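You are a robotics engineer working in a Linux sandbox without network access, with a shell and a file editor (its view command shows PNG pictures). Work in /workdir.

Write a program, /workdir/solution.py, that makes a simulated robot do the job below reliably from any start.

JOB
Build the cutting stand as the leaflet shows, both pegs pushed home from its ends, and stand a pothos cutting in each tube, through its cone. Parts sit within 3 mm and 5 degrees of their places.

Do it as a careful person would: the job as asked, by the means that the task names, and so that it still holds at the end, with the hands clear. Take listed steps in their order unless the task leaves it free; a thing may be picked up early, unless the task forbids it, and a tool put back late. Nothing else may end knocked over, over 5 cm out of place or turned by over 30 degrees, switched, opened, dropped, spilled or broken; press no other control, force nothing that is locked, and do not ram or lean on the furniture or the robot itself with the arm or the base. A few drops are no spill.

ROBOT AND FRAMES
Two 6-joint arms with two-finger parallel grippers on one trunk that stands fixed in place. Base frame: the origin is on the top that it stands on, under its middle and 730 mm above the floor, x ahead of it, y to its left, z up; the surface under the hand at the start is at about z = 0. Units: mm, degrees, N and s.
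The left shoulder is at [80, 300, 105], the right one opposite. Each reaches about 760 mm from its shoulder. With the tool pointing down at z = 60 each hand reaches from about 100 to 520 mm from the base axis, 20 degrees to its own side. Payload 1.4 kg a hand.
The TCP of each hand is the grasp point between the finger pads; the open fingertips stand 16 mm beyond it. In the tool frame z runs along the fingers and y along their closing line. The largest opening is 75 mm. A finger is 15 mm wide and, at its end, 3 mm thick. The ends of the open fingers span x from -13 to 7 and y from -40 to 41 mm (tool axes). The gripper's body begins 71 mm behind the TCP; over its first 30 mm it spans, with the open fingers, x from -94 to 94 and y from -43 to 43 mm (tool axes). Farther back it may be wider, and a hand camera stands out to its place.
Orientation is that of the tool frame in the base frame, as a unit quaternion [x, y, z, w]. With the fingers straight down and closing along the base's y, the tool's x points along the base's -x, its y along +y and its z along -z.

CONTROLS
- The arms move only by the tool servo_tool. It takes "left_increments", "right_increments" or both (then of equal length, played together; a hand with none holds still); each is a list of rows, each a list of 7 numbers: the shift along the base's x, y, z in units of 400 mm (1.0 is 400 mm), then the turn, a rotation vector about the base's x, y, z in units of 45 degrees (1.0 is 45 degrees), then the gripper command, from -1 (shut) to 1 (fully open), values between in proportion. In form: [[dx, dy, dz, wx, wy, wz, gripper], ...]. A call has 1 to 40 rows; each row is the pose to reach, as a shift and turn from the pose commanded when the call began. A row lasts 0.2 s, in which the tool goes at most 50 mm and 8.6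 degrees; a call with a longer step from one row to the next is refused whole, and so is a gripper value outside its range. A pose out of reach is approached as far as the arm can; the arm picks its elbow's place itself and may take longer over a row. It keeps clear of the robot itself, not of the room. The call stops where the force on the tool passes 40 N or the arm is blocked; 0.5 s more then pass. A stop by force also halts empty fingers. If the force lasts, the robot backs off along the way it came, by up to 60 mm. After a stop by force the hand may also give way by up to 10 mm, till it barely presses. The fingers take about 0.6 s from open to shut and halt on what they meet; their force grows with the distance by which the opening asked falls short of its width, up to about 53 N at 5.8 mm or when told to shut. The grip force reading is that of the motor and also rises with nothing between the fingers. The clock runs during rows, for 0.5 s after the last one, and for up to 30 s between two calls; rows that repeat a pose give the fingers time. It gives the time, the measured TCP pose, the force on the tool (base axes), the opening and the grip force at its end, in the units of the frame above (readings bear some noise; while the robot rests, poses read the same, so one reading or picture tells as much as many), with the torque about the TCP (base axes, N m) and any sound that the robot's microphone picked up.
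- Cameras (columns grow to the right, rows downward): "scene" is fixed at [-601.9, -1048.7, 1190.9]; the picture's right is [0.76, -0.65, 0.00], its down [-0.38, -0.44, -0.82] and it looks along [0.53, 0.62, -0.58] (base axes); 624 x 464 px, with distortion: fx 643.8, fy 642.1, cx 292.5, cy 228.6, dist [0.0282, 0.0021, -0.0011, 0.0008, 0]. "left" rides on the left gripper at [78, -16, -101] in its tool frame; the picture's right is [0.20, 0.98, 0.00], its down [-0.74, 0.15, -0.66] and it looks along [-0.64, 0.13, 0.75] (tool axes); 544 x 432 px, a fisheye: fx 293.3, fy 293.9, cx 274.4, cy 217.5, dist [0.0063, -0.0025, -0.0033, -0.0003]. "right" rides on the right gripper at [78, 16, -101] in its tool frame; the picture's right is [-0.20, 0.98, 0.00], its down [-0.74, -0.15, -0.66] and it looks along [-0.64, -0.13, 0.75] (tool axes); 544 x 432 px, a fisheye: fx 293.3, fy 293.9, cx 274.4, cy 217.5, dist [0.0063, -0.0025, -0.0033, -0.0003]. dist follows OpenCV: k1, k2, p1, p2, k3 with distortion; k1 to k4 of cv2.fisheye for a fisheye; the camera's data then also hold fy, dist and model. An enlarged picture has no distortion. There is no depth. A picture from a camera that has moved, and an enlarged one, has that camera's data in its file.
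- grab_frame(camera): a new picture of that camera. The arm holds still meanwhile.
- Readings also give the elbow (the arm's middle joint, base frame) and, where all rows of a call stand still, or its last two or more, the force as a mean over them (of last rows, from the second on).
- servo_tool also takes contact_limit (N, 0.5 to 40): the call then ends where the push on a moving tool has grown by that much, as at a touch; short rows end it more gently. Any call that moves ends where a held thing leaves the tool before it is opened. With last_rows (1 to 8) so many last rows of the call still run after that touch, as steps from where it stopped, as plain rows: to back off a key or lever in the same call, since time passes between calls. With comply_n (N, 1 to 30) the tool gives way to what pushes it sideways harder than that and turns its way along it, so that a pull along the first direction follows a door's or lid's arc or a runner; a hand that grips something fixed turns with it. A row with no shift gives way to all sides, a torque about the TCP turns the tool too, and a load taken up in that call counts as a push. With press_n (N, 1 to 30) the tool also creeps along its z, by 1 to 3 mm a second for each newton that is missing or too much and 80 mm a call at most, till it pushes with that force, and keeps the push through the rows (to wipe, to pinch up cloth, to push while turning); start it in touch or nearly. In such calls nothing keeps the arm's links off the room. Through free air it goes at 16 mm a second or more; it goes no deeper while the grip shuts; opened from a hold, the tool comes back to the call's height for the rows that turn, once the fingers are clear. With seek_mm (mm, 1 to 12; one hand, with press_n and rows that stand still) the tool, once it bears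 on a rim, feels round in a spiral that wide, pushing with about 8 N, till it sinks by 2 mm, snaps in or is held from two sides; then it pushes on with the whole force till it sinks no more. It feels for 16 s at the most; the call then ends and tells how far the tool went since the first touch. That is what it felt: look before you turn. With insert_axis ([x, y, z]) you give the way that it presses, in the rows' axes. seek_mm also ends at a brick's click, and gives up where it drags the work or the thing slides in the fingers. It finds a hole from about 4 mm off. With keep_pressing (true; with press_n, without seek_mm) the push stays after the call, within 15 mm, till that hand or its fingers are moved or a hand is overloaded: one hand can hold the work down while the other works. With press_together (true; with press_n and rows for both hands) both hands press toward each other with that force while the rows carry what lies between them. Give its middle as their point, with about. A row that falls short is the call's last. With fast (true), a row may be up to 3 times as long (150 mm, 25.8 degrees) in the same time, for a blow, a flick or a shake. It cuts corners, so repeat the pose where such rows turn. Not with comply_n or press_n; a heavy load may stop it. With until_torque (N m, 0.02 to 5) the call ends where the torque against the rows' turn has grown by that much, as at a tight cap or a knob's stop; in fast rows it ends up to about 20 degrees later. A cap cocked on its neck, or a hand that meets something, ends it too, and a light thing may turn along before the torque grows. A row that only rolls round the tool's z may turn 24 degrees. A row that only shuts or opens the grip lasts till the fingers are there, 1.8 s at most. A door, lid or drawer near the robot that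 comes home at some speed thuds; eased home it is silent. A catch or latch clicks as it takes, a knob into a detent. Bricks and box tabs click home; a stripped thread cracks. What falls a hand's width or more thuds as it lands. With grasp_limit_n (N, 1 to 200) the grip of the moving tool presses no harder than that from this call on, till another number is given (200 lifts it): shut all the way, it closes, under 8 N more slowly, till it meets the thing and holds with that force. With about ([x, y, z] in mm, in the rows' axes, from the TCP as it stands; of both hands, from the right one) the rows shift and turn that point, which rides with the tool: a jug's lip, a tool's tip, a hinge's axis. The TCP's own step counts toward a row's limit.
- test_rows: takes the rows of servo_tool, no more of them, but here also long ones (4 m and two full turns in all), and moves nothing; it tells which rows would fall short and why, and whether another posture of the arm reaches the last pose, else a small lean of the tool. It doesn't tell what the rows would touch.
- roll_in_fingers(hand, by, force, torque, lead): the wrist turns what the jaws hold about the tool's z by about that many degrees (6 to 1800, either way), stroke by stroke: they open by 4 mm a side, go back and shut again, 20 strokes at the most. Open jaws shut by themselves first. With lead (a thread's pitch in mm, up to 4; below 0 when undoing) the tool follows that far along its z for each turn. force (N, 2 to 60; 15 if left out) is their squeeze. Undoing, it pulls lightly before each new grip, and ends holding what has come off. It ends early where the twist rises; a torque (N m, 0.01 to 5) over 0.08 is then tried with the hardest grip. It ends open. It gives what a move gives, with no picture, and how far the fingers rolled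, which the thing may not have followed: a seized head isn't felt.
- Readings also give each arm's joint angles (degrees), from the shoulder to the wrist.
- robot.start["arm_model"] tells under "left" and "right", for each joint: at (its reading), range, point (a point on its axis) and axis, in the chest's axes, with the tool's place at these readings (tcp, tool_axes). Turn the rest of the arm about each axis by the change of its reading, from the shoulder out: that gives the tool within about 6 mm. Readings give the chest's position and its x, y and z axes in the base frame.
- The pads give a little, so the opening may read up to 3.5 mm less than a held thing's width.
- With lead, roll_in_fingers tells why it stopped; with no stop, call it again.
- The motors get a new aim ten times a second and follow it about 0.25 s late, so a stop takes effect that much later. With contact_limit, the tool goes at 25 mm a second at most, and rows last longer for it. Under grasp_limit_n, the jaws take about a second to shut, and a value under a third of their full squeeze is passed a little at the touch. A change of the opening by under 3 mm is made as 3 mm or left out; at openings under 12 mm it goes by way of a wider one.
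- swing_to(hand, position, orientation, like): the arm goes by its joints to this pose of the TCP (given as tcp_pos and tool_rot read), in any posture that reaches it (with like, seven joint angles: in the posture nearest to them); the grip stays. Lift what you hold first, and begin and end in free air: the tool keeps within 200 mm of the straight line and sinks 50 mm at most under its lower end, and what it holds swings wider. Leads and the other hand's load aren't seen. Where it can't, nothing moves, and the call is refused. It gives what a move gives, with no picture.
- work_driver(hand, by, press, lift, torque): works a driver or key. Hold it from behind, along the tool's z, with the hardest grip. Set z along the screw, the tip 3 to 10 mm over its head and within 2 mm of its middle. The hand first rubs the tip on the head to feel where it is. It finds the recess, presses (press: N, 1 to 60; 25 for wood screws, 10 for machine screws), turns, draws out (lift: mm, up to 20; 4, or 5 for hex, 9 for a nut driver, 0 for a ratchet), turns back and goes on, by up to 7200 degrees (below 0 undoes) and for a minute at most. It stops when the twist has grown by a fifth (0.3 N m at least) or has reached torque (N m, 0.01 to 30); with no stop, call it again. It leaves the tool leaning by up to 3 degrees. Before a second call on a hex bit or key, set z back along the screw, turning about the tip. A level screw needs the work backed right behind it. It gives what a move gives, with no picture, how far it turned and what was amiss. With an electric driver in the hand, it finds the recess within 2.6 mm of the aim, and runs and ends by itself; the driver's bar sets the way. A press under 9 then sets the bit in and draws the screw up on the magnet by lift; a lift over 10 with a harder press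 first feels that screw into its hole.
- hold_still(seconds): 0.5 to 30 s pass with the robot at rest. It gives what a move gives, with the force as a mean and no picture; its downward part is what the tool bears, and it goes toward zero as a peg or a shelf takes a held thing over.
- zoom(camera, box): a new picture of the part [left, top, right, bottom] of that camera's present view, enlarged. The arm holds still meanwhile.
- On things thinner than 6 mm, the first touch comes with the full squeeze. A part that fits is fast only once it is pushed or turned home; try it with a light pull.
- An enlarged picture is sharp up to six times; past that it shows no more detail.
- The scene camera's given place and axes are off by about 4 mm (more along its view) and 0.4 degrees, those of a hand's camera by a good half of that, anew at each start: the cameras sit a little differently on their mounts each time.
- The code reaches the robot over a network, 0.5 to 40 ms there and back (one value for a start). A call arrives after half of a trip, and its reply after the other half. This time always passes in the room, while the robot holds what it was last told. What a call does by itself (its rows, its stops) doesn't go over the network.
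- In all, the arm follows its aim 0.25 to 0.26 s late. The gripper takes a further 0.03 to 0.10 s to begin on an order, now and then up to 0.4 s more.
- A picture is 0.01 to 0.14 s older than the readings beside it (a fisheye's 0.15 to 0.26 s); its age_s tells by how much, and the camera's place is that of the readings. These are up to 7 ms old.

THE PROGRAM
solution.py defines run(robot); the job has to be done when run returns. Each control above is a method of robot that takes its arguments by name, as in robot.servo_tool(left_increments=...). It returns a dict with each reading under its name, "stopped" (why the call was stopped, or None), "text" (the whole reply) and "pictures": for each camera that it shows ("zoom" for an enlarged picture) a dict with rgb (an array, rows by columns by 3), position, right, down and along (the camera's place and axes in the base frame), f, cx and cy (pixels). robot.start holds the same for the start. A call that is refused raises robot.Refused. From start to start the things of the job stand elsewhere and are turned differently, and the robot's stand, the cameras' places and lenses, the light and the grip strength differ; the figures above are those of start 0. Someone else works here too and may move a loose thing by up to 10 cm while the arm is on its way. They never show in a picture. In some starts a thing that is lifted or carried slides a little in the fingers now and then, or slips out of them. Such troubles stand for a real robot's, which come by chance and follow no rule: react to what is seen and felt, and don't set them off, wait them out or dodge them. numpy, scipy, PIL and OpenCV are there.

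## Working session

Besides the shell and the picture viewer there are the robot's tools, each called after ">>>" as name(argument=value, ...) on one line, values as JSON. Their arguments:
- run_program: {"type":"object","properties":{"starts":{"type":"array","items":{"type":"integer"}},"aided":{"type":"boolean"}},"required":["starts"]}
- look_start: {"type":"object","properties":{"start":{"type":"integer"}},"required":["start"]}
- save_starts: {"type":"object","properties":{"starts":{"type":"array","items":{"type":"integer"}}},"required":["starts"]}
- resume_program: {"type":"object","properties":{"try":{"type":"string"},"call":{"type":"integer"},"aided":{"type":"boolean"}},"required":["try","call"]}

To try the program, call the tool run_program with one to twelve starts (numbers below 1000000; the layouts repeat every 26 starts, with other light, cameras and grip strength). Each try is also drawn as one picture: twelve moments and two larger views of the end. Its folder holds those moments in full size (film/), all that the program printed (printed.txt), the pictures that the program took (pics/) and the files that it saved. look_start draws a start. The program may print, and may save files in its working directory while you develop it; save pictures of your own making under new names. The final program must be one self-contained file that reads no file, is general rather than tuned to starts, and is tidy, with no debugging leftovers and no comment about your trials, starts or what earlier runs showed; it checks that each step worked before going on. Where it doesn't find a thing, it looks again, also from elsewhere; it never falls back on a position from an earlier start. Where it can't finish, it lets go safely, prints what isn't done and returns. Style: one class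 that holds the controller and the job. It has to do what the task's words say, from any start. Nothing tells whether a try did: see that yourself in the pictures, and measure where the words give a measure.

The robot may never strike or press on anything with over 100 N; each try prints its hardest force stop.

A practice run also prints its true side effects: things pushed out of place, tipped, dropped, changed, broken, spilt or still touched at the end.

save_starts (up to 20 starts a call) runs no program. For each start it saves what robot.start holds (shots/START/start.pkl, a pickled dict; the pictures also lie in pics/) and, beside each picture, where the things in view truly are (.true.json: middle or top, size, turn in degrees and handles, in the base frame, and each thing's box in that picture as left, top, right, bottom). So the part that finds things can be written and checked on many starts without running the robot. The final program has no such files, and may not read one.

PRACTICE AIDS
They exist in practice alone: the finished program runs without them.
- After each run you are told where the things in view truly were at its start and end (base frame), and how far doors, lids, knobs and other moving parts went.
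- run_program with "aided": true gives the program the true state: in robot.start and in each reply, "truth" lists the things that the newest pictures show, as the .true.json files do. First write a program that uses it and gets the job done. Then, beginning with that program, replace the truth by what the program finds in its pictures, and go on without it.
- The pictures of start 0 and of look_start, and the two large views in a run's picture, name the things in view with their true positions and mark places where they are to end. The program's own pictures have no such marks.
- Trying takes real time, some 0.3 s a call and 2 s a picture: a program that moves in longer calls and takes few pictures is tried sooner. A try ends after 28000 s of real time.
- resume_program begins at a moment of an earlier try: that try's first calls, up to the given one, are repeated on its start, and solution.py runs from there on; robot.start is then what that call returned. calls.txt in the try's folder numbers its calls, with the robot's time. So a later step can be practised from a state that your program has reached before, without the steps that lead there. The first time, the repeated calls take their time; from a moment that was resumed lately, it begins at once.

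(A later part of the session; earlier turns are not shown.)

```bash
cd /workdir; sed -n 1,520p core.py
```

```text
"""Builds the cutting stand of the leaflet and stands a pothos cutting in each tube.

Lengths are in mm, angles in degrees, poses are 4 x 4 matrices in the base frame.
"""
from types import SimpleNamespace as Record

import cv2
import numpy as np
from scipy.spatial import ConvexHull
from scipy.spatial.transform import Rotation

# ---------------------------------------------------------------- poses


def shift(x=0.0, y=0.0, z=0.0):
    x, y, z = np.broadcast_arrays(x, y, z)
    T = np.tile(np.eye(4), x.shape + (1, 1))
    T[..., 0, 3], T[..., 1, 3], T[..., 2, 3] = x, y, z
    return T


def turn(axis, angle):
    a = np.radians(angle)
    i, j = {'x': (1, 2), 'y': (2, 0), 'z': (0, 1)}[axis]
    T = np.tile(np.eye(4), np.shape(a) + (1, 1))
    T[..., i, i] = T[..., j, j] = np.cos(a)
    T[..., j, i] = np.sin(a)
    T[..., i, j] = -np.sin(a)
    return T


def flat(x, y, yaw=0.0):
    return shift(x, y) @ turn('z', yaw)


def yaw_of(T):
    return np.degrees(np.arctan2(T[..., 1, 0], T[..., 0, 0]))


def inverse(T):
    out = T.copy()
    out[..., :3, :3] = np.swapaxes(T[..., :3, :3], -1, -2)
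    out[..., :3, 3:] = -out[..., :3, :3] @ T[..., :3, 3:]
    return out


def apply(T, points):
    points = np.asarray(points, float)
    if points.ndim == 1:
        return T[..., :3, :3] @ points + T[..., :3, 3]
    return points @ np.swapaxes(T[..., :3, :3], -1, -2) + T[..., None, :3, 3]


def twist(d):
    """The pose for a shift and a rotation vector."""
    d = np.asarray(d, float)
    T = shift(d[..., 0], d[..., 1], d[..., 2])
    T[..., :3, :3] = Rotation.from_rotvec(np.radians(d[..., 3:])).as_matrix()
    return T


def untwist(T):
    return np.concatenate([T[..., :3, 3], np.degrees(Rotation.from_matrix(T[..., :3, :3]).as_rotvec())], -1)


def axes(x, y, z, origin=(0, 0, 0)):
    u, _, v = np.linalg.svd(np.array([x, y, z], float).T)
    T = shift(*origin)
    T[:3, :3] = u @ v
    return T


def norm(v):
    return np.linalg.norm(v, axis=-1)


def unit(v):
    return v / np.maximum(norm(v), 1e-9)[..., None]


def grid(*ranges):
    return np.stack(np.meshgrid(*ranges, indexing='ij'), -1).reshape(-1, len(ranges))


def span(limit, step):
    return np.arange(-int(limit / step), int(limit / step) + 1) * float(step)


# ---------------------------------------------------------------- solids


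def box(centre, size, rounding=0.0):
    """A box whose upright edges may be rounded, as far as a cylinder."""
    return Record(T=shift(*centre), half=np.array(size, float) / 2, rounding=rounding)


def drum(z0, z1, radius):
    return box((0, 0, (z0 + z1) / 2), (2 * radius, 2 * radius, z1 - z0), radius)


def rod(a, b, radius):
    a, b = np.array(a, float), np.array(b, float)
    z = unit(b - a)
    x = unit(np.cross(z, np.eye(3)[np.argmin(abs(z))]))
    return moved([drum(0, norm(b - a), radius)], axes(x, np.cross(z, x), z, a))[0]


def moved(solids, T, grow=0.0):
    return [Record(T=T @ s.T, half=s.half + grow, rounding=max(s.rounding + grow, 0) if s.rounding else 0) for s in solids]


def corners(solids):
    return np.vstack([apply(s.T, grid((-1, 1), (-1, 1), (-1, 1)) * s.half) for s in solids])


def distance(solid, points):
    p = abs((points - solid.T[:3, 3]) @ solid.T[:3, :3]) - solid.half
    x, y, z = p[:, 0] + solid.rounding, p[:, 1] + solid.rounding, p[:, 2]
    side = np.hypot(np.maximum(x, 0), np.maximum(y, 0)) + np.minimum(np.maximum(x, y), 0) - solid.rounding
    return np.hypot(np.maximum(side, 0), np.maximum(z, 0)) + np.minimum(np.maximum(side, z), 0)


def balls(solids, step, margin=0.0):
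    """Spheres (x, y, z, radius) that fill solids."""
    out = []
    for s in solids:
        r = min(s.half.min(), step)
        p = grid(*[np.linspace(r - h, h - r, int(np.ceil(2 * (h - r) / (1.5 * step) - 1e-6)) + 1) for h in s.half])
        if s.rounding > r:
            core = np.clip(p[:, :2], s.rounding - s.half[:2], s.half[:2] - s.rounding)
            p[:, :2] = core + unit(p[:, :2] - core) * np.minimum(norm(p[:, :2] - core), s.rounding - r)[:, None]
        out.append(np.c_[apply(s.T, p), np.full(len(p), r + margin)])
    return np.vstack(out)


def free_share(eye, points, solids):
    """The share of the way from the eye to each point that lies before the first solid."""
    out = np.ones(len(points))
    for s in solids:
        e = (eye - s.T[:3, 3]) @ s.T[:3, :3]
        d = (points - eye) @ s.T[:3, :3] + 1e-9
        a, b = (-s.half - e) / d, (s.half - e) / d
        near, far = np.minimum(a, b).max(1), np.maximum(a, b).min(1)
        if s.rounding >= s.half[:2].max():
            dd, de = (d[:, :2] ** 2).sum(1), d[:, :2] @ e[:2]
            root = np.sqrt(np.maximum(de ** 2 - dd * (e[:2] @ e[:2] - s.rounding ** 2), 0))
            near, far = np.maximum(near, (-de - root) / dd), np.minimum(far, (root - de) / dd)
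        out = np.where((near < far) & (far > 0), np.minimum(out, near), out)
    return out


def hidden(eye, points, solids):
    return free_share(eye, points, solids) < 1


# ---------------------------------------------------------------- the arms

SIDE = {'left': 1, 'right': -1}
OTHER = {'left': 'right', 'right': 'left'}
LOW = np.array([-148, -88, 2, -88, -88, -118.0])
HIGH = np.array([148, 118, 175, 88, 88, 118.0])
FULL_OPENING = 75.0
FINGER = np.array([(16, -8), (8, -15), (-6, -29), (-20, -44), (-32, -59), (-48, -95), (-60, -95)], float)
LINKS = [
    [drum(-105, 0, 42), box((15, 0, 0), (80, 76, 76))],
    [drum(55, 230, 36), box((-15, 0, 255), (125, 96, 130))],
    [box((-52, 0, 125), (70, 56, 190)), box((-60, 0, 245), (66, 72, 66))],
    [box((-66, 0, 74), (72, 66, 70)), box((0, 0, 30), (64, 64, 30))],
]
POLE = [drum(0, 45, 54), rod((0, 0, 40), (-8, 0, 110), 36), rod((0, 0, 90), (-130, 0, 800), 26)]

WALL = [box((200, 0, 400), (400, 3000, 800))]
# Where things may stand that have not been found: low ones anywhere, tall ones at the back.
LOW_THINGS = [box((400, 0, 55), (1200, 2400, 110))]
TALL_THINGS = [box((600, 0, 115), (360, 2400, 230))] + moved([box((150, 0, 150), (300, 2400, 300))], shift(x=425) @ turn('y', 30))

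# What calibration finds for an arm: joint zeros, the camera on its mount, the foot, sag per N m, play.
ZEROS, MOUNT, FOOT, SAG, PLAY = slice(0, 6), slice(6, 12), slice(12, 18), slice(18, 22), 22
ERROR_MEAN = np.r_[np.zeros(18), 0.065, 0.1, 0.45, 1.25, 0.14]
ERROR_SPREAD = np.r_[1, 1, 1, 1.5, 1.5, 4, 2.5, 2.5, 2.5, 0.25, 0.25, 0.25, 0.7, 0.7, 0.7, 0.6, 0.6, 1e-3, 0.03, 0.08, 0.15, 0.4, 0.03]

# The joints stick within about this many degrees of their aim; a fading shake of the aim centres them on it.
FRICTION = np.array([0.5, 0.75, 0.85, 0.75, 0.6, 0.5])
SHAKE = FRICTION * (1, -1, 1, -1, 1, 1)
FADING, GENTLE = np.r_[np.linspace(3, 0.8, 16), 0], np.r_[np.full(10, 1.5), 1.2, 0.8, 0]
# Degrees that each joint gives way per N m.
GIVE = np.array([0.72, 0.78, 0.82, 6.2, 7.0, 5.7])


def frames(foot, a):
    """The frames of the turret, upper arm, forearm, wrist and tool for joint angles a."""
    turret = foot @ shift(z=105) @ turn('z', a[..., 0])
    upper = turret @ shift(x=20) @ turn('y', a[..., 1])
    fore = upper @ shift(z=264) @ turn('y', a[..., 2])
    wrist = fore @ shift(-60, 0, 245) @ turn('y', a[..., 3])
    tool = wrist @ shift(z=74) @ turn('x', a[..., 4]) @ turn('z', a[..., 5]) @ shift(44, 0, 166.3)
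    return turret, upper, fore, wrist, tool


def joints_for(foot, T):
    """The joint angles for tool poses; not a number beyond reach."""
    T = inverse(foot) @ T
    w = apply(T, (-44, 0, -166.3))
    yaw = np.degrees(np.arctan2(w[..., 1], w[..., 0]))
    M = turn('z', -yaw) @ T
    pitch = np.arctan2(M[..., 0, 2], M[..., 2, 2]) % (2 * np.pi)
    out, up = norm(w[..., :2]) - 20 - 74 * np.sin(pitch), w[..., 2] - 105 - 74 * np.cos(pitch)
    fore = np.hypot(245, 60)
    cosine = (out ** 2 + up ** 2 - 264 ** 2 - fore ** 2) / (2 * 264 * fore)
    bend = np.arccos(np.where(abs(cosine) <= 1, cosine, np.nan))
    shoulder = np.arctan2(out, up) - np.arctan2(fore * np.sin(bend), 264 + fore * np.cos(bend))
    elbow = bend + np.arctan2(60, 245)
    return np.degrees(np.stack([np.radians(yaw), shoulder, elbow, pitch - shoulder - elbow,
                                -np.arcsin(np.clip(M[..., 1, 2], -1, 1)), np.arctan2(M[..., 1, 0], M[..., 1, 1])], -1))


def in_short_steps(chain):
    """The postures after the first of a chain, with so many between them that a row can take each step."""
    poses = frames(np.eye(4), chain)[-1]
    steps = untwist(inverse(poses[:-1]) @ poses[1:])
    counts = np.max([norm(steps[:, :3]) / 47, norm(steps[:, 3:]) / 8.2, abs(np.diff(chain, axis=0)).max(1) / 12], 0).astype(int) + 1
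    return np.vstack([np.linspace(a, b, n + 1)[1:] for a, b, n in zip(chain, chain[1:], counts)])


def gravity_torques(a, payload=0.0):
    """N m on the shoulder, the elbow and the two wrist joints."""
    _, upper, fore, wrist, tool = frames(np.eye(4), a)
    masses = [(1.24, apply(upper, (0, 0, 132))), (0.85, apply(fore, (-30, 0, 122))), (0.46, apply(wrist, (-50, 0, 64))),
              (0.55, apply(tool, (-40, 0, -90))), (payload, tool[..., :3, 3])]
    hinges = [(f[..., :3, 3], f[..., :3, 1]) for f in (upper, fore, wrist)] + [(apply(wrist, (0, 0, 74)), wrist[..., :3, 0])]
    return np.stack([sum(0.00981 * m * ((c - p)[..., 0] * axis[..., 1] - (c - p)[..., 1] * axis[..., 0]) for m, c in masses[j:])
                     for j, (p, axis) in enumerate(hinges)], -1)


def joint_errors(errors, a, payload=0.0):
    """How far the links stand from what the motors read, without the play."""
    out = np.zeros(np.shape(a)) + errors[ZEROS]
    out[..., 1:5] += errors[SAG] * gravity_torques(a, payload)
    return out


def finger_thickness(z):
    return 3 + 0.35 * (16 - z)


def hand_solids(hand, opening, camera=True):
    out = [box((-43, 0, -73), (104, 88, 26)), moved([drum(-197, -85, 30)], shift(x=-44))[0], box((-85, 0, -98), (22, 34, 26))]
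    for side in (-1, 1):
        out.append(box((-43, side * (opening / 2 + 14), -60), (104, 30, 24)))
        for (z0, _), (z1, back) in zip(FINGER[:-2], FINGER[1:-1]):
            t = finger_thickness(z1)
            out.append(box(((back + 7) / 2, side * (opening + t) / 2, (z0 + z1) / 2), (7 - back, t, z0 - z1)))
    if camera:
        out += [box((83, -17 * SIDE[hand], -107), (30, 30, 30)), rod((-20, 0, -120), (80, -16 * SIDE[hand], -108), 7)]
    return out


def hand_balls(hand, opening):
    solids = hand_solids(hand, opening)
    out = [balls(solids[:3] + solids[-2:], 16, 4), balls([solids[3], solids[9]], 13, 2)]
    for z in (16, 10, 3, -5, -14, -24, -35, -47):
        back = np.interp(-z, -FINGER[:, 0], FINGER[:, 1])
        x = np.linspace(back, 7, int((7 - back) / 14) + 2)
        y = opening / 2 + finger_thickness(z)
        out.append(grid(x, (-y, -opening / 2, opening / 2, y), (z,), (0,)))
    return np.vstack(out)


def parked(hand):
    return np.array([70 * SIDE[hand], -8, 62, 75, 0, 0.0])


LINK_BALLS = [balls(link, 36, 9) for link in LINKS]

# ---------------------------------------------------------------- shapes
# A shape has sharp edges (points with tangents), round walls (a pose, and z0, r0, z1, r1 along its axis) and solids.


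def line(a, b, trim=0.8):
    a, b = np.array(a, float), np.array(b, float)
    s = np.arange(trim, norm(b - a) - trim + 1e-6, 0.7)
    return np.c_[a + s[:, None] * unit(b - a), np.tile(unit(b - a), (len(s), 1))]


def loop(points, trim=0.8):
    return np.vstack([line(a, b, trim) for a, b in zip(points, points[1:] + points[:1])])


def rectangle(x, y, z, length, width, trim=0.8):
    return loop([(x + i * length / 2, y + j * width / 2, z) for i, j in ((-1, -1), (1, -1), (1, 1), (-1, 1))], trim)


def circle(x, y, z, radius):
    t = np.linspace(0, 2 * np.pi, int(9 * radius), endpoint=False)
    return np.c_[x + radius * np.cos(t), y + radius * np.sin(t), z + 0 * t, -np.sin(t), np.cos(t), 0 * t]


def cuboid(solid, trim=1.5):
    """The twelve edges of a box."""
    out = []
    for k, along in enumerate(np.eye(3)):
        for p in grid(*[(0,) if j == k else (-1, 1) for j in range(3)]):
            out.append(line(apply(solid.T, (p - along) * solid.half), apply(solid.T, (p + along) * solid.half), trim))
    return np.vstack(out)


def shape(edges, solids, walls=(), level=None, tint=None, yaws=(0,), clear=False):
    """Level, tint and yaws tell how to find it from above: the height of its outline and its contrast to the table."""
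    return Record(edges=np.vstack(edges), solids=solids, walls=[(np.eye(4), wall) for wall in walls],
                  level=level, tint=tint, yaws=yaws, opaque=[] if clear else solids)


def moved_edges(edges, T):
    return np.c_[apply(T, edges[:, :3]), edges[:, 3:] @ T[:3, :3].T]


def joined(members):
    """One shape of several, each with its pose."""
    out = shape([moved_edges(form.edges, T) for form, T in members], [s for form, T in members for s in moved(form.solids, T)], yaws=CROSSWISE)
    out.walls = [(T @ W, wall) for form, T in members for W, wall in form.walls]
    out.opaque = [s for form, T in members for s in moved(form.opaque, T)]
    return out


def upright_shape():
    body, top, foot = box((0, 0, 46), (13.7, 53.5, 61.7)), box((0, 0, 94.5), (13.7, 29.3, 36.6)), box((0, 0, 8), (13.7, 29.3, 15.6))
    edges = np.vstack([cuboid(body), cuboid(top), cuboid(foot)])
    seam = (abs(abs(edges[:, 2] - 46) - 31) < 1.5) & (abs(edges[:, 1]) < 17) & (abs(edges[:, 5]) < 0.5)
    holes = [loop([(x, -5.6, 92.3), (x, 5.6, 92.3), (x, 5.6, 103.4), (x, -5.6, 103.4)]) for x in (-6.85, 6.85)]
    return shape([edges[~seam]] + holes, [body, top, foot], level=113, tint=WALNUT, yaws=np.arange(0, 180, 10))


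def cone_shape():
    edges = [circle(0, 0, z, radius) for z, radius in ((0.2, 9.7), (12, 15.6), (21, 22), (29.5, 22), (30, 19))]
    solids = [drum(21.1, 29.5, 21.7), drum(16.5, 21.1, 18.7), drum(12.1, 16.5, 15.6), drum(4, 12.1, 11), drum(0, 4, 9.6)]
    return shape(edges, solids, [(0, 9.7, 5, 11.4), (5, 11.4, 12, 11.4), (12, 15.6, 21, 22), (21, 22, 28.5, 22)], level=30, tint=WHITE)


def block_shape(size, tint, yaws, trim=4):
    solid = box((0, 0, size[2] / 2), size)
    return shape([cuboid(solid, trim)], [solid], level=size[2], tint=tint, yaws=yaws)


MORTISES = (-172, 172)
HOLES = (-108, -36, 36, 108)
SLOT_Y = -35
WALNUT, PINE, WHITE, GREEN, GLASS = (0, 0.5, 0), (0.25, 0.6, 0), (0.6, 0, 0), (0, 0, 0.4), (0.2, 0, 0)
CROSSWISE = np.arange(-150, -29, 3)
PEG = [box((-13.7, 0, 8.5), (18.4, 15.45, 16.3)), box((9.1, 0, 5.1), (27.2, 9.85, 8.4))]
LEAFLET = moved([box((0, 0, 150), (420, 2, 300))], shift(z=5) @ turn('x', -30))
STEM = 160
LEAF = shift(0, 17, 182) @ turn('x', -40)
CUTTING_OUTLINE = np.vstack([(0, 0, 0), (0, 0, STEM), apply(LEAF, [
    (0, 0, 0), (16, 0, 4), (23, 0, 18), (18, 0, 36), (0, 0, 62), (-18, 0, 36), (-23, 0, 18), (-16, 0, 4), (0, 0, 0)])])

SHAPES = {
    'board': shape([rectangle(0, 0, 24, 399.9, 96, 5), rectangle(0, SLOT_Y, 24, 70.8, 5.7)]
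                   + [rectangle(x, 0, 24, 14.55, 30.55) for x in MORTISES] + [circle(x, 0, 24, 15.6) for x in HOLES],
                   [box((0, 0, 12), (400, 96, 24))], level=24, tint=WALNUT, yaws=np.arange(-130, -49, 1.5)),
    'rail': shape([rectangle(0, 0, z, 399.9, 53.85, 5) for z in (15, 0.1)]
                  + [rectangle(x, 0, 15, 14.95, 30.95) for x in MORTISES] + [circle(x, 0, 15, 15.9) for x in HOLES],
                  [box((0, 0, 7.5), (400, 54, 15))], level=15, tint=WALNUT, yaws=np.arange(-180, 0, 1.5)),
    'upright': upright_shape(),
    'peg': shape([cuboid(s, 2) for s in PEG], PEG, level=9.3, tint=PINE, yaws=np.arange(0, 360, 10)),
    'plate': block_shape((69.6, 4.5, 32), PINE, CROSSWISE, 1.5),
    'tube': shape([circle(0, 0, z, radius) for z, radius in ((105, 15.05), (105, 12.7), (101.8, 15.05), (5, 12), (0.8, 13.6))],
                  [drum(0, 105, 15)], [(5, 15, 100, 15)], level=105, clear=True),
    'cone': cone_shape(),
    'cutting': shape([circle(0, 0, 0, 2.7)], [drum(0, STEM, 2.7), rod((0, 0, STEM), LEAF[:3, 3], 2.5)]
                     + moved([box((0, 0, 22), (44, 8, 40)), box((0, 0, 50), (20, 8, 20))], LEAF), [(0, 2.7, STEM, 2.7)]),
    'rack': block_shape((210, 64, 24), PINE, CROSSWISE),
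    'block': block_shape((232, 52, 46), PINE, CROSSWISE),
    'carton': block_shape((122, 58, 186), GREEN, np.arange(-125, -54, 3)),
    'leaflet': shape([cuboid(LEAFLET[0])], LEAFLET + [box((0, 76, 1), (420, 152, 2)), box((0, 110, 65), (420, 76, 130))],
                     level=5, tint=WHITE, yaws=np.arange(-114, -65, 1.5)),
}

# ---------------------------------------------------------------- the job


def part(anchors, yaws, leans, depths, width, opening, symmetry=1, lift=25, force=200, thin=False, roll=0, upright=90):
    """A family of grips on a part, as tool poses in its frame. An anchor (x, z, cost) is the point between the pads.

    Lift is how far the part is raised when taken. A thin part is taken so that both corners of the pads cover it.
    A lean of more than upright costs more, as the hand's camera then sees little of the seat.
    """
    anchor, yaw, lean, depth = grid(np.arange(len(anchors)), yaws, leans, depths).T
    x, z, cost = np.array(anchors, float)[anchor.astype(int)].T
    cost = cost + depth / 8 + np.maximum(abs(lean) - upright, 0) / 15
    if thin:
        slant = np.radians(90 - abs(lean))
        depth = 16 + 7 * abs(np.tan(slant)) - (16 - depth) / np.cos(slant)
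    grips = shift(x, 0, z) @ turn('y', roll) @ turn('z', yaw) @ turn('y', 180 - lean) @ shift(z=-depth)
    return Record(grips=grips, cost=cost, width=width, opening=opening, force=force,
                  symmetry=turn('z', np.arange(0, 360, 360 / symmetry)), lift=lift)


ALONG_STEM = (-135, -120, -105, -90, -75, -60, 45, 60, 75, 90, 105, 120, 135)
# The first family of each kind is the usual one; the others serve in tight spots and for parts that have fallen over.
GRIPS = {
    'upright': [part([(0, 66, 0), (0, 84, 0.4), (0, 100, 1)], (90,), np.arange(-80, 81, 10), (0,), 14, 36, 2, lift=35),
                part([(0, 62, 0)], (0,), np.arange(-130, 131, 5), (10.5, 12.5, 15), 54, 75, 2)],
    'rail': [part([(0, 8, 0), (-35, 8, 1), (35, 8, 1), (-70, 8, 3), (70, 8, 3)], (0,), np.arange(-60, 61, 6), (6, 9, 12), 54, 75, 2)],
    'peg': [part([(-14, 9, 0), (-14, 12, 1)], (0, 180), np.arange(-70, 71, 7), (7, 9.5, 12), 16, 32),
            part([(-14, 9, 0.5)], (0, 180), np.arange(-180, 180, 9), (9.5, 12, 15), 16, 25),
            part([(0, 5, 1)], (90, 270), np.arange(-180, 180, 9), (9, 12, 15, 18), 46, 58),
            part([(6, 5, 1), (14, 5, 1.5)], (0, 180), np.arange(-70, 71, 7), (12, 14, 17), 10, 20)],
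    'plate': [part([(0, 25, 0), (0, 28, 0.8)], (90,), np.arange(20, 65, 2), (4, 7, 10), 70, 75, lift=28),
              part([(0, 22, 1)], (90, 270), np.arange(-135, 136, 5), (8, 14, 16, 18), 70, 75, lift=28)],
    'tube': [part([(0, 98, 0)], (0,), np.arange(-70, 81, 10), (1, 5), 30, 52, 24, force=25, upright=35),
             part([(0, 96, 0.5), (0, 70, 1)], (0,), np.arange(-130, 131, 10), (2, 7), 30, 42, 24, force=25)],
    'cone': [part([(0, 26, 0)], (0,), np.arange(-70, 81, 10), (0, 6), 44, 64, 24, force=25, upright=35),
             part([(0, 25, 1)], (0,), np.r_[-180:180:10, 46, 53, 56], (3, 10, 14), 44, 54, 24, force=25)],
    'cutting': [part([(0, 142, 0), (0, 130, 0.6)], np.arange(0, 360, 15), ALONG_STEM, (4, 8, 11, 13.5), 6, 22, lift=30, thin=True),
                part([(0, z, 1 + abs(z - 130) / 50) for z in range(15, 160, 20)], np.arange(0, 360, 15), ALONG_STEM,
                     (9, 13.5), 6, 15, lift=30, thin=True)],
}
# One finger behind a peg's head and the other behind its tenon squeeze the peg home.
SQUEEZE = part([(-14, 9.5, 0), (-14, 11, 0.5), (-14, 12.5, 1)], (90, 270), np.arange(-42, 43, 6), (16,), 32, 70, roll=-6)


def entry(depth, push, slides=(), tilt=(0, 0), last=0, lookout=(0, 0, 0), foot=((0, 0, 0),), frame=np.eye(4), leeway=(2.5, 5), speed=20):
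    """How a part goes into its seat: how deep, with what push, and how far short of it the hand lets go.

    A tight fit is begun tilted, so that one corner dips in, and slides over the rim through points (x, y, push along x, push along y).
    The z of the frame is the way out. From the lookout, beside the way in, the hand measures both; the foot goes in first.
    It counts as seated where the pictures show its foot within the leeway, along the way and across it.
    """
    return Record(depth=depth, push=push, slides=np.array(slides, float), tilt=np.array(tilt, float), last=last,
                  lookout=shift(*lookout), foot=np.array(foot, float), frame=frame, leeway=leeway, speed=speed)


ENTRIES = {
    'upright': entry(15, 2.5, [(-2.5, -3.5, 0, 0), (2, -3.5, 2, 0), (0, -3.5, -0.8, 0), (0, -3.5, 0, 0), (0, 2, 0, 1.5)], (3, 3.5)),
    'rail': entry(36, 4.5, [(-2.5, -3.5, 0, 0), (6, -3.5, 2, 0), (-6, -3.5, -2, 0), (0, -3.5, 0, 0), (0, 5, 0, 2)], (0, -3.5),
                  foot=[(x, 0, 0) for x in MORTISES], leeway=(2.5, 6)),
    'peg': entry(27, 1.2, [(-2, 0, 0, 0), (2, 0, 2, 0), (0, 0, -0.8, 0)], (5, 0), 16, (0, 0, 10), [(22, 0, 4)],
                 axes((0, 1, 0), (0, 0, -1), (-1, 0, 0), (22, 0, 4)), (6, 5)),
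    'plate': entry(10, 2, [(-4, -3.5, 0, 0), (4, -3.5, 1.5, 0), (0.5, -3.5, 0.3, 0), (0.5, 3.5, 0.3, 1)], (5, 2.5),
                   lookout=(0, -22, 5), frame=turn('z', 90), speed=9),
    'tube': entry(83, 1.2, leeway=(3, 14)),
    'cone': entry(12, 1, leeway=(3, 5)),
    'cutting': entry(118, 0.2, last=2, foot=[(0, 0, 0), (0, 0, 92)], leeway=(12, 16)),
}
HOVER, FAIR_COST, DETOUR, MOST_MOVES = 48, 11, 2, 6
# Ways of the open hand from a grip: their shares back along the fingers, upward and along the pads, their length and cost.
RETREATS = [(1, 0, 0, HOVER, 0), (1, 1, 0, HOVER, 0.1), (0, 1, 0, HOVER, 0.2), (1, 0, 0, 28, 2), (1, 1, 0, 28, 2), (0, 1, 0, 28, 2),
            (1, 0, -5, 40, 3), (1, 0, 5, 40, 3)]
WEIGHTS = {'rail': 0.18, 'upright': 0.04, 'plate': 0.09, 'tube': 0.05, 'cone': 0.025}
ANY_YAW = turn('z', np.arange(0, 360, 15))
# How parts can lie when they have fallen over, those first that are the soonest put right.
TUMBLES = {
    'upright': [turn('y', 90), turn('x', 90)],
    'peg': [turn('x', 90), turn('x', -90), turn('y', -90), turn('x', 180)],
    'plate': [turn('x', -90)],
    'tube': [turn('y', 90), turn('y', -90)],
    'cone': [turn('y', 60), turn('y', 90), turn('x', 180)],
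}
# The hand cannot always turn a part all the way. Let go of in one of these poses, it topples into the rest of that number.
TOPPLES = {'peg': [(turn('x', 24), 0), (turn('x', -24), 0), (turn('x', 114), 1), (turn('x', -114), 2)], 'cone': [(turn('y', 108), 2)]}


def on_origin(kind, R):
    points = apply(R, SHAPES[kind].edges[:, :3])
    return shift(*-(points.min(0) + points.max(0) * (1, 1, 0)) * (0.5, 0.5, 1)) @ R


def rests(kind):
    """The poses in which a thing can rest on the origin, the proper one first."""
    return [np.eye(4)] + [on_origin(kind, R) for R in TUMBLES.get(kind, ())]


def toppled(kind, T):
    """Where a thing comes to rest that is let go of at T."""
    for R, rank in TOPPLES.get(kind, ()):
        if np.allclose(R[2, :3], T[2, :3]):
            return T @ inverse(on_origin(kind, R)) @ rests(kind)[rank]
    return T


def lying(T):
    """How a cutting is set down: it keeps its roll and lies as low as it can."""
    roll = np.degrees(np.arctan2(T[2, 1], -T[2, 0]))
    poses = turn('y', np.arange(45, 135)) @ turn('z', roll) @ shift(z=-STEM / 2)
    heights = apply(poses, CUTTING_OUTLINE)[..., 2]
    i = (-heights.min(1)).argmin()
    return shift(z=5 - heights[i].min()) @ poses[i]


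# The leaflet's steps, with the seats in the frame of the base board.
STEPS = {
    'upright': [shift(x, 0, 9) for x in MORTISES],
    'rail': [shift(z=86)],
    'peg': [turn('z', yaw) @ shift(-174.5, 0, 101) for yaw in (0, 180)],
    'plate': [shift(0, SLOT_Y, 14)],
    'tube': [shift(x, 0, 18) for x in HOLES],
    'cone': [shift(x, 0, 111) for x in HOLES],
    'cutting': [shift(x, 0, 23) for x in HOLES],
}

# What stands on the table: how many, and the least score and share of edges that tell one.
INVENTORY = {'board': (1, 0.3, 0.55), 'leaflet': (1, 0.25, 0.5), 'block': (1, 0.45, 0.35), 'carton': (1, 0.2, 0.45), 'rail': (1, 0.35, 0.6),
             'rack': (1, 0.28, 0.4), 'cone': (4, 0.55, 0.4), 'peg': (2, 0.45, 0.4), 'tube': (4, 0.25, 0.5), 'cutting': (4, 0, 0.5),
             'upright': (2, 0.25, 0.5), 'plate': (1, 0.25, 0.5)}
SOUGHT = list(INVENTORY)[1:-2]
WARMTHS = {'upright': 0.12, 'rail': 0.12, 'peg': 0.22, 'plate': 0.3}
IN_RACK = [('upright', shift(-75, 0, 7)), ('upright', shift(-15, 0, 7)), ('plate', shift(60, 0, 12))]
IN_BLOCK = [shift(x, 0, 5) for x in (-90, -30, 30, 90)]

# ---------------------------------------------------------------- pictures

WIDE = (110, 10, 440, 290)
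# How far a fit may stray from the expected pose, as a shift and a turn.
STANDING, LOOSE, FALLEN = (5, 5, 1, 0.5, 0.5, 5), (5, 5, 1.2, 2, 2, 1.5), (6, 6, 6, 10, 10, 10)
SLIDING, SEATED = (2, 0.6, 2, 0.7, 2.5, 0.7), (1.5, 1.5, 1.5, 1.5, 1.5, 1.5)
HELD = {'plate': (2, 0.6, 2, 0.7, 2.5, 4), 'tube': (2, 1, 2, 1.5, 2.5, 0.7)}


def camera_pose(picture):
    return axes(picture['right'], picture['down'], picture['along'], picture['position'])
```

```bash
cd /workdir; sed -n 520,950p core.py
```

```text
    return axes(picture['right'], picture['down'], picture['along'], picture['position'])


def lens_pixels(lens, X):
    """Where points of a camera's frame fall in its plain picture."""
    k = lens['dist']
    if lens['model'] == 'fisheye':
        angle = np.arctan2(norm(X[..., :2]), X[..., 2])
        xy = unit(X[..., :2]) * (angle * (1 + k[0] * angle ** 2 + k[1] * angle ** 4))[..., None]
    else:
        xy = X[..., :2] / np.maximum(X[..., 2:], 1)
        xy = xy * (1 + k[0] * (xy ** 2).sum(-1, keepdims=True))
    return xy * lens['f'] + (lens['cx'], lens['cy'])


def make_view(picture, C, blockers, doubt):
    image = cv2.GaussianBlur(picture['rgb'].astype(np.uint16) * 64, (0, 0), 0.8)
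    return Record(image=image, f=picture['f'], C=C, centre=np.array([picture['cx'], picture['cy']]),
                  size=np.array(image.shape[1::-1]), blockers=blockers, doubt=picture['f'] * np.radians(doubt))


def tones(view):
    """How light, how warm and how green each pixel is."""
    r, g, b = cv2.split(cv2.log(view.image.astype(np.float32) / 64 + 10))
    return cv2.merge([(r + g + b) / 3, r - b, g - np.maximum(r, b)])


def pixels(view, X):
    return X[..., :2] / np.maximum(X[..., 2:], 1e-2) * view.f + view.centre


def sample(image, uv):
    u = uv.reshape(len(uv), -1, 2).astype(np.float32)
    out = cv2.remap(image, u, None, cv2.INTER_LINEAR, borderMode=cv2.BORDER_REPLICATE)
    return out.reshape(uv.shape[:-1] + image.shape[2:])


def shows(view, points, blockers):
    uv = pixels(view, apply(inverse(view.C), points))
    return (uv > 0).all(1) & (uv < view.size).all(1) & ~hidden(view.C[:3, 3], points, view.blockers + blockers)


def outline(form, eye):
    """A shape's edges with the sides of its round walls, for an eye in the shape's frame."""
    out = [form.edges]
    for W, (z0, r0, z1, r1) in form.walls:
        x, y, z = apply(inverse(W), eye)
        cosine = (r0 + (r1 - r0) * (z - z0) / (z1 - z0)) / max(np.hypot(x, y), 1e-6)
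        if abs(cosine) < 0.95:
            for a in np.arctan2(y, x) + np.arccos(cosine) * np.array([-1, 1]):
                out.append(moved_edges(line((r0 * np.cos(a), r0 * np.sin(a), z0), (r1 * np.cos(a), r1 * np.sin(a), z1)), W))
    return np.vstack(out)


def visible_edges(view, form, T, blockers=(), gap=5):
    """Points on the visible edges, their pixels and normals, and how a move of the shape shifts them."""
    M = inverse(view.C) @ T
    edges = outline(form, inverse(M)[:3, 3])
    X = apply(M, edges[:, :3])
    uv = pixels(view, X)
    tangent = pixels(view, X + 0.1 * edges[:, 3:] @ M[:3, :3].T) - uv
    inside = (X[:, 2] > 15) & (uv > 4).all(1) & (uv < view.size - 5).all(1)
    count = np.floor(np.cumsum(7 * norm(tangent) * inside) / gap)
    i = np.flatnonzero(inside & (np.diff(count, prepend=-1) > 0))
    i = i[~hidden(view.C[:3, 3], apply(T, edges[i, :3]), moved(form.opaque, T, -0.2) + list(blockers) + view.blockers)]
    points, X, normal = edges[i, :3], X[i], unit(tangent[i])[:, ::-1] * (1, -1)
    slope = view.f / X[:, 2:] * np.c_[normal, -(normal * X[:, :2]).sum(1) / X[:, 2]] @ M[:3, :3]
    return points, uv[i], normal, np.c_[slope, np.radians(np.cross(points, slope))]


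def nearest_edges(view, uv, normal, reach):
    """How far along each normal the picture has an edge, and how clear it is."""
    steps = np.arange(-reach - 2, reach + 3)
    along = normal[:, ::-1] * (1, -1)
    colour = sample(view.image, uv[:, None, None] + steps[:, None, None] * normal[:, None, None]
                    + np.array([-2, 0, 2])[:, None] * along[:, None, None]).mean(2) / 64
    slope = (colour[:, 2:] - colour[:, :-2]) / 2
    strength = np.sqrt(slope.mean(2) ** 2 + 2 * (slope[..., 0] - slope[..., 2]) ** 2) / (colour.mean((1, 2))[:, None] + 12)
    a, b, c = strength[:, :-2], strength[:, 1:-1], strength[:, 2:]
    steps = steps[2:-2]
    merit = np.where((b >= a) & (b > c) & (b > 0.012), np.minimum(b, 0.06) ** 0.5 * np.exp(-(steps / (0.8 * reach)) ** 2), 0)
    best = np.arange(len(uv)), merit.argmax(1)
    a, b, c = a[best], b[best], c[best]
    return steps[best[1]] + 0.5 * (a - c) / np.minimum(a - 2 * b + c, -1e-9), np.where(merit[best] > 0, np.minimum(b / 0.03, 1), 0)


def best_nudge(view, form, T, blockers):
    """The shift of a picture, within the doubt about its camera's aim, at which it suits a shape best."""
    nudges = grid(span(3, 0.4), span(3, 0.4))
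    u, v = np.degrees(nudges * view.doubt / view.f).T
    poses = view.C @ turn('y', u) @ turn('x', -v) @ inverse(view.C) @ T
    return nudges[(match(view, form, T, poses, 3, blockers) - 0.006 * norm(nudges) ** 2).argmax()] * view.doubt


def fit(views, form, T, expected, spread, blockers=(), reaches=(9, 6, 4, 3, 2, 2)):
    """Moves a shape from T until its edges lie on those of the pictures; spread holds it near the expected pose.

    Of several pictures, each may be nudged by as much as its camera's aim is in doubt.
    """
    result, doubts = Record(T=T, share=0.0, count=0, information=np.zeros((6, 6))), [view.doubt * (len(views) > 1) for view in views]
    nudges = np.array([best_nudge(view, form, T, blockers) if doubt else (0, 0) for view, doubt in zip(views, doubts)])
    spread = np.r_[spread, np.repeat(doubts, 2) + 0.001]
    for reach in reaches:
        rows = []
        for view, nudge, own in zip(views, nudges, np.eye(len(views))):
            _, uv, normal, J = visible_edges(view, form, T, blockers)
            if len(uv):
                rows.append(np.c_[J, np.kron(own, normal), np.transpose(nearest_edges(view, uv + nudge, normal, reach))])
        if not rows:
            return result
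        rows = np.vstack(rows)
        J, offset, clear = rows[:, :-2], rows[:, -2], rows[:, -1]
        strayed, step = np.r_[untwist(inverse(expected) @ T), nudges.ravel()], np.zeros(len(spread))
        prior = np.diag(max(1, len(rows) / len(views) / 12) / spread ** 2)
        for scale in (0.6, 0.36, 0.24, 0.18):
            weight = clear / (1 + ((offset - J @ step) / max(scale * reach, 0.4)) ** 2) ** 2
            information = J.T @ (J * weight[:, None])
            step = np.linalg.solve(information + prior, J.T @ (weight * offset) - prior @ strayed)
        T, nudges = T @ twist(step[:6]), nudges + step[6:].reshape(-1, 2)
    good = (abs(offset - J @ step) < 1) & (clear > 0)
    return Record(T=T, share=good.mean(), count=int(good.sum()), information=information[:6, :6])


def edge_maps(view, tolerance):
    """For each of eight directions, how well an edge of that direction shows near each pixel."""
    light, warmth, _ = cv2.split(cv2.GaussianBlur(tones(view), (0, 0), 0.7))
    channels = [light, 2 * warmth]
    slopes = [(cv2.Sobel(c, -1, 1, 0) / 8, cv2.Sobel(c, -1, 0, 1) / 8) for c in channels]
    size = 2 * int(tolerance / 2) + 1
    maps = []
    for a in np.arange(8) * np.pi / 8:
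        c, s = float(np.cos(a)), float(np.sin(a))
        m = cv2.magnitude(*[x * c + y * s for x, y in slopes]) - 1.5 * cv2.magnitude(*[y * c - x * s for x, y in slopes])
        m = cv2.GaussianBlur(cv2.dilate(np.clip((m - 0.005) / 0.03, 0, 1), np.ones((size, size))), (0, 0), tolerance / 2)
        maps.append(m - 0.7 * cv2.blur(m, (8 * size + 1, 8 * size + 1)))
    return np.array(maps)


def match(view, form, T, poses, tolerance, blockers=()):
    """How well the edges of a shape, as seen at T, suit the picture at each of the poses."""
    points, _, normal, _ = visible_edges(view, form, T, blockers)
    if not len(points):
        return np.zeros(len(poses))
    pick = slice(None, None, len(points) // 120 + 1)
    direction = np.round(np.arctan2(normal[pick, 1], normal[pick, 0]) / np.pi * 8).astype(int) % 8
    uv = np.round(pixels(view, apply(inverse(view.C) @ poses, points[pick]))).astype(int)
    inside = (uv >= 0).all(2) & (uv < view.size).all(2)
    uv = np.clip(uv, 0, view.size - 1)
    return (edge_maps(view, tolerance)[direction, uv[..., 1], uv[..., 0]] * inside).mean(1)


def best_fit(views, form, expected, poses, scores, spread, blockers=()):
    """Fits a shape from the expected pose and from the best few others, one of which has to suit clearly better to be taken."""
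    best, scores = fit(views, form, expected, expected, spread, blockers), scores.copy()
    marks, bar = corners(form.solids)[::3], best.share + 0.06
    scores[norm(apply(poses, marks) - apply(best.T, marks)).max(1) < 2] = -9
    for _ in range(3):
        if best.share > 0.85:
            break
        T = poses[scores.argmax()]
        found = fit(views, form, T, T @ twist(untwist(inverse(T) @ expected).clip(np.negative(spread), spread)), spread, blockers)
        if found.share > bar:
            best, bar = found, found.share
        scores[norm(apply(poses, marks) - apply(T, marks)).max(1) < 4] = -9
    return best


def locate(views, form, T, doubt, spread, blockers=()):
    """Finds a shape that may be shifted and turned on its level by about doubt mm."""
    body = corners(moved(form.solids, T))
    middle = flat(*(body.min(0) + body.max(0))[:2] / 2, yaw_of(T))
    reach, step = norm(body[:, :2] - middle[:2, 3]).max(), max(doubt / 7, 0.5)
    limit = min(np.degrees(doubt / reach), 12, spread[5] ** 2) * (len(form.yaws) > 1 or abs(T[2, 2]) < 0.9)
    turns = span(limit, np.degrees(1.5 * step / reach))
    poses = middle @ flat(*grid(span(doubt, step), span(doubt, step), turns).T) @ inverse(middle) @ T
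    scores = sum((match(v, form, T, poses, max(3, step * v.f / norm(v.C[:3, 3] - T[:3, 3])), blockers) for v in views), np.zeros(len(poses)))
    return best_fit(views, form, T, poses, scores, spread, blockers)


def locate_along(views, form, T, way, lean, blockers):
    """Finds a shape that is at T or has stopped short of it by up to the way; if short, it may lean in the mouth of its hole."""
    options = grid(np.arange(0, norm(way) + 1, 1.4), span(lean, 1.5), span(lean, 1.5))
    gap, x, y = options[(options[:, 0] > 5) | (norm(options[:, 1:]) == 0)].T
    mouth = shift(*T[:3, 3] + 0.9 * way)
    poses = mouth @ turn('x', x) @ turn('y', y) @ inverse(mouth) @ shift(*np.outer(unit(way), gap)) @ T
    return best_fit(views, form, T, poses, sum(match(v, form, T, poses, 4, blockers) for v in views), SEATED, blockers)


def locate_held(view, form, tool, grip, doubt, spread, blockers):
    """Finds a shape that may have slid and turned between the fingers by about doubt mm; gives its pose in the tool frame."""
    pads = turn('y', np.degrees(np.arctan2(grip[0, 2], grip[2, 2])))
    held, T, step = joined([(form, inverse(pads) @ grip)]), tool @ pads, doubt / 7
    x, z, angle, cant = grid(span(doubt, step), span(doubt, step), span(doubt, step * 1.4), span(spread[3], 1.4)).T
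    poses = T @ shift(x, 0, z) @ turn('y', angle) @ turn('x', cant)
    found = best_fit([view], held, T, poses, match(view, held, T, poses, max(3, step * view.f / 150), blockers), spread, blockers)
    found.T = inverse(tool) @ found.T @ inverse(pads) @ grip
    found.share *= min(found.count / 40, 1)
    return found


def warmth(views, form, T, blockers):
    """How warm the colour is where the views would show a shape."""
    points = apply(T, balls(form.solids, 5)[:, :3])
    values = np.concatenate([sample(tones(v), pixels(v, apply(inverse(v.C), points)))[shows(v, points, blockers), 1] for v in views])
    return np.median(values) if len(values) else 0.0


# ---------------------------------------------------------------- maps
# A map shows a level plane from above, put together from many views; rows run along x, columns along y.

TABLE = (np.array([0, -960]), np.array([800, 880]))
CELL = 2.0


def onto_plane(view, image, z, region):
    scale = image.shape[1] / view.size[0]
    centre = (view.centre + 0.5) * scale - 0.5
    M = inverse(view.C) @ shift(*region[0], z)
    H = np.array([[view.f * scale, 0, centre[0]], [0, view.f * scale, centre[1]], [0, 0, 1]]) @ (M[:3, [1, 0, 3]] * (CELL, CELL, 1))
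    size = ((region[1] - region[0]) / CELL).astype(int)
    return cv2.warpPerspective(image, H, (size[1], size[0]), flags=cv2.INTER_LINEAR | cv2.WARP_INVERSE_MAP)


def coarse_rays(view):
    """The lines of sight through every eighth pixel, and the shape of their picture."""
    rows, columns = view.size[::-1] // 8
    uv = (grid(np.arange(rows), np.arange(columns))[:, ::-1] + 0.5) * view.size[0] / columns
    return unit(np.c_[(uv - view.centre) / view.f, np.ones(len(uv))] @ view.C[:3, :3].T), (rows, columns)


def trust(view, z, blockers):
    """A small picture of how well each part of a view shows the plane."""
    eye, (rays, size) = view.C[:3, 3], coarse_rays(view)
    steep = np.maximum(-rays[:, 2], 1e-3)
    length = (eye[2] - z) / steep
    weight = steep / (1 + (length / view.f / 1.2) ** 3) * (steep > 0.2) * ~hidden(eye, eye + rays * length[:, None], view.blockers + blockers)
    return cv2.erode(weight.reshape(size).astype(np.float32), np.ones((3, 3)), borderType=cv2.BORDER_CONSTANT, borderValue=0)


def overhead(views, z, region, blockers):
    """The mean tones on a plane, its edges as vectors of twice their angle, and how well it was seen."""
    total, weights = 0, 1e-4
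    for view in views:
        weight = onto_plane(view, trust(view, z, blockers), z, region)
        tone = onto_plane(view, tones(view), z, region)
        gx, gy = (cv2.Sobel(tone[..., :2], -1, *order) / 8 for order in ((0, 1), (1, 0)))
        xx, yy, xy = (product[..., 0] + product[..., 1] for product in (gx * gx, gy * gy, gx * gy))
        power = xx + yy + 0.025 ** 2
        total = total + weight[..., None] * cv2.merge([*cv2.split(tone), (xx - yy) / power, 2 * xy / power])
        weights = weights + weight
    total /= weights[..., None]
    total[weights < 2e-3, :3] = np.median(total[weights >= 2e-3, :3], 0) if (weights >= 2e-3).any() else 0
    return total


def from_above(form, rest):
    """A shape that has fallen over, reduced to its outline at half its height."""
    solids, offsets = moved(form.solids, rest), span(120, 1)
    level = apply(rest, form.edges[:, :3])[:, 2].max() / 2
    inside = np.min([distance(s, grid(offsets, offsets, (level,))) for s in solids], 0).reshape(len(offsets), -1) < 0.5
    contour = max(cv2.findContours(inside.T.astype(np.uint8), cv2.RETR_EXTERNAL, cv2.CHAIN_APPROX_NONE)[0], key=len)
    points = cv2.approxPolyDP(contour, 1.2, True)[:, 0] + offsets[0]
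    return shape([loop([(*p, level) for p in points], 0)], solids, level=level, tint=form.tint or GLASS, yaws=np.arange(0, 360, 8))


def spot(views, form, region, count, blockers, base=0.0):
    """The likeliest poses of a shape that stands at the height base, each with its score."""
    chart = overhead(views, base + form.level, region, blockers)
    reach = norm(corners(form.solids)[:, :2]).max()
    step = CELL * (2 if reach > 60 else 1)
    chart = cv2.resize(chart, None, fx=CELL / step, fy=CELL / step, interpolation=cv2.INTER_AREA)
    offsets = span(reach + 14, step)
    cells = grid(offsets, offsets, (form.level - 1,))
    rim = form.edges[(abs(form.edges[:, 2] - form.level) < 1.5) & (abs(form.edges[:, 5]) < 0.1)]
    scores, yaws = np.zeros(chart.shape[:2], np.float32), np.zeros(chart.shape[:2])
    for yaw in form.yaws:
        index = np.round((apply(turn('z', yaw), rim[:, :3])[:, :2] - offsets[0]) / step).astype(int)
        kernel = np.zeros((len(offsets),) * 2, complex)
        np.add.at(kernel, tuple(index.T), -np.exp(2j * np.radians(yaw)) * (rim[:, 3] + 1j * rim[:, 4]) ** 2 / len(rim))
        score = cv2.filter2D(chart[..., 3], -1, kernel.real) + cv2.filter2D(chart[..., 4], -1, kernel.imag)
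        if form.tint:
            depth = np.min([distance(s, cells) for s in moved(form.solids, turn('z', yaw))], 0).reshape(kernel.shape)
            inner, outer = depth < 0, (depth > 3) & (depth < 14)
            contrast = cv2.filter2D(chart[..., :3] @ np.float32(form.tint), -1, inner / inner.sum() - outer / outer.sum())
            score = (score + 0.1) * np.clip(contrast / np.dot(form.tint, form.tint), 0, 1.2)
        yaws[score > scores] = yaw
        scores = np.maximum(scores, score)
    places = grid(*[np.arange(n) for n in scores.shape]) * step + region[0] + (step - CELL) / 2
    scores, found = scores.ravel(), []
    for _ in range(count):
        i = scores.argmax()
        found.append((flat(*places[i], yaws.flat[i]) @ shift(z=base), scores[i]))
        scores[norm(places - places[i]) < min(1.5 * reach, 50)] = 0
    return found


# ---------------------------------------------------------------- cuttings

# Marks on a cutting that look green, with their weights; those below zero lie just beside it.
CUTTING_MARKS = np.vstack([
    grid((0,), (0,), np.linspace(2, STEM, 16), (1,)), [(0, 8, 171, 1), (0, 0, -5, -1), (0, 0, -10, -0.5), (0, -3, 174, -0.5)],
    np.c_[apply(LEAF, grid((-14, 0, 14), (0,), (8, 17, 26, 35))), np.full(12, 0.5)],
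    np.c_[apply(LEAF, [(0, 0, 52)]), 1]])


def green_maps(views, blockers, printed):
    """For each view, how green its pixels are and how far they see. Printed things, and the room beyond the table, have green of their own."""
    out = []
    for view in views:
        eye, (rays, size) = view.C[:3, 3], coarse_rays(view)
        depth = 1000 * free_share(eye, eye + 1000 * rays, view.blockers + blockers)
        if printed is not None:
            depth[hidden(eye, eye + 1000 * rays, printed) | (eye[2] + 1000 * rays[:, 2] > 0)] = 0
        depth = cv2.resize(cv2.erode(depth.reshape(size).astype(np.float32), np.ones((3, 3))), tuple(view.size), interpolation=cv2.INTER_NEAREST)
        out.append(cv2.merge([np.clip(10 * tones(view)[..., 2] - 0.4, 0, 1) * (depth > 0), depth]))
    return out


def softened(chart, blur, grow=3):
    return cv2.merge([cv2.GaussianBlur(cv2.dilate(chart[..., 0], np.ones((grow, grow))), (0, 0), blur), chart[..., 1]])


def green_marks(views, maps, poses):
    """For each mark of a cutting at each of the poses: how much green the views show there, and how many of them see it."""
    points, green, count = apply(poses, CUTTING_MARKS[:, :3]), 0, 0
    for view, chart in zip(views, maps):
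        X = apply(inverse(view.C), points)
        found = cv2.remap(chart, pixels(view, X).astype(np.float32), None, cv2.INTER_LINEAR)
        seen = found[..., 1] > norm(X)
        green, count = green + found[..., 0] * seen, count + seen
    return green, count


def greenness(views, maps, poses):
    """How well a cutting at each of the poses suits the views."""
    green, count = green_marks(views, maps, poses)
    return (green + 0.1) / (count + 0.3) @ CUTTING_MARKS[:, 3] / CUTTING_MARKS[:, 3].clip(0).sum()


def green_share(views, maps, T):
    """The share of a cutting's marks in sight that look green; less if few are in sight."""
    green, count = green_marks(views, [softened(m, 0.3) for m in maps], T[None])
    weight = CUTTING_MARKS[:, 3].clip(0)
    return float(green[0] @ weight / max(count[0] @ weight, 4))


def fit_cutting(views, maps, T, pivot, spread, rng, lying=False):
    """Shifts a cutting and turns it about a pivot, by about the spread, to where it suits the views best."""
    doubt = max(spread[:3])
    mean, scatter, cutting = np.zeros(6), np.diag(np.array(spread, float)) ** 2, inverse(pivot) @ T
    for blur in (doubt, doubt / 2, 1.0):
        soft = [softened(m, blur * v.f / norm(v.C[:3, 3] - T[:3, 3]), 1) for v, m in zip(views, maps)]
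        for _ in range(7):
            steps = rng.multivariate_normal(mean, scatter, 300)
            poses = pivot @ twist(steps) @ cutting
            lowest = apply(poses, CUTTING_OUTLINE)[..., 2].min(1)
            scores = greenness(views, soft, poses) - 0.002 * norm(steps / spread) ** 2 * (not lying)
            best = steps[np.argsort(scores + lying * (0.01 * lowest.clip(max=0) - 0.001 * lowest.clip(0, 25)))[-30:]]
            mean, scatter = best.mean(0), 0.4 * scatter + 0.8 * np.cov(best.T)
    T = pivot @ twist(mean) @ cutting
    return T, greenness(views, [softened(m, 0.3) for m in maps], T[None])[0]


def fit_lying_cutting(views, maps, T, doubt, rng):
    T, score = fit_cutting(views, maps, T, T @ shift(z=STEM / 2), doubt * np.array([1, 1, 1, 0.6, 0.6, 3]), rng, True)
    return shift(z=max(2.7 - apply(T, CUTTING_OUTLINE[:2])[:, 2].min(), 0)) @ T, score


def fit_standing_cutting(views, maps, seat, rng):
    """Finds a cutting that leans in its cone, or has stopped short on its way in."""
    n, neck = 6000, shift(z=92)
    lean = twist(np.c_[rng.normal(0, 3, (n, 2)), rng.exponential(60, n) * (rng.random(n) < 0.3), rng.normal(0, 5, (n, 2)), np.zeros(n)])
    poses = seat @ neck @ lean @ turn('z', rng.uniform(0, 360, n)) @ inverse(neck)
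    order = np.argsort(-greenness(views, [softened(m, 5) for m in maps], poses))[:3]
    return max((fit_cutting(views, maps, T, T @ neck, np.array([3, 3, 6, 3, 3, 15]), rng) for T in poses[order]), key=lambda result: result[1])


def stem_guesses(view, chart):
    """Poses for a cutting along each thin green line of a view."""
    size = int(11 * view.f / (1.3 * view.C[2, 3])) | 1
    mask = (chart[..., 0] > 0.5).astype(np.uint8)
    leaves = cv2.dilate(cv2.morphologyEx(mask, cv2.MORPH_OPEN, np.ones((size, size))), np.ones((size, size)))
    lines = cv2.HoughLinesP(mask & ~leaves, 1, np.pi / 360, 4 * size, minLineLength=5 * size, maxLineGap=2 * size)
    kept, heights = [], grid((3, 12, 25, 45, 60, 80, 100), (3, 12, 24, 40, 55))
    for ends in sorted([] if lines is None else lines.reshape(-1, 2, 2), key=lambda e: -norm(e[1] - e[0])):
        if all(abs(np.linalg.det([unit(k[1] - k[0]), ends.mean(0) - k[0]])) > size for k in kept):
            kept.append(ends)
    out = []
    for ends in kept + [k[::-1] for k in kept]:
        rays = np.c_[(ends - view.centre) / view.f, (1, 1)] @ view.C[:3, :3].T
        points = view.C[:3, 3] + rays * ((heights - view.C[2, 3]) / rays[:, 2])[..., None]
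        way = unit(points[:, 1] - points[:, 0])
        along = turn('z', np.degrees(np.arctan2(way[:, 1], way[:, 0]))) @ turn('y', np.degrees(np.arccos(way[:, 2])))
        poses = np.vstack([shift(*points[:, 0].T) @ along, shift(*points[:, 1].T) @ along @ shift(z=-STEM)])
        poses = (poses[:, None] @ turn('z', np.arange(0, 360, 30))).reshape(-1, 4, 4)
        out.append(poses[apply(poses, CUTTING_OUTLINE)[..., 2].min(1) > -12])
    return out


def spot_cuttings(views, maps, region, count, standing, rng):
    """The likeliest poses of cuttings that lie about or have one of the standing poses, each with its score."""
    soft = [softened(m, 2) for m in maps]
    guesses = standing + [poses for v, m in zip(views, maps) for poses in stem_guesses(v, m)]
    guesses = [poses[greenness(views, soft, poses).argmax()] for poses in guesses]
    guesses = np.array([T for T in guesses if ((T[:2, 3] > region[0] - 80) & (T[:2, 3] < region[1] + 80)).all()])
    found = []
    for _ in range(count if len(guesses) else 0):
        order = np.argsort(-greenness(views, soft, guesses))[:3]
        found.append(max((fit_lying_cutting(views, maps, guesses[i], 4, rng) for i in order), key=lambda result: result[1]))
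        for view, *charts in zip(views, maps, soft):
            erase_cutting(view, charts, found[-1][0])
    return found


def erase_cutting(view, charts, T):
    """Takes the green of a cutting that is accounted for out of a view's maps."""
    X = apply(inverse(view.C) @ T, CUTTING_OUTLINE)
    if (X[:, 2] > 30).all():
        uv, mask = pixels(view, X).astype(np.int32), np.zeros(view.size[::-1], np.uint8)
        cv2.fillPoly(mask, [uv[2:]], 1)
        cv2.polylines(mask, [uv], False, 1, int(11 * view.f / X[:, 2].mean()) + 1)
        for chart in charts:
            chart[..., 0] *= 1 - mask


class Builder:
    def __init__(self, robot):
        self.robot = robot
        self.reply = robot.start
        self.rng = np.random.default_rng(0)
        self.lenses = robot.start['pictures']
```

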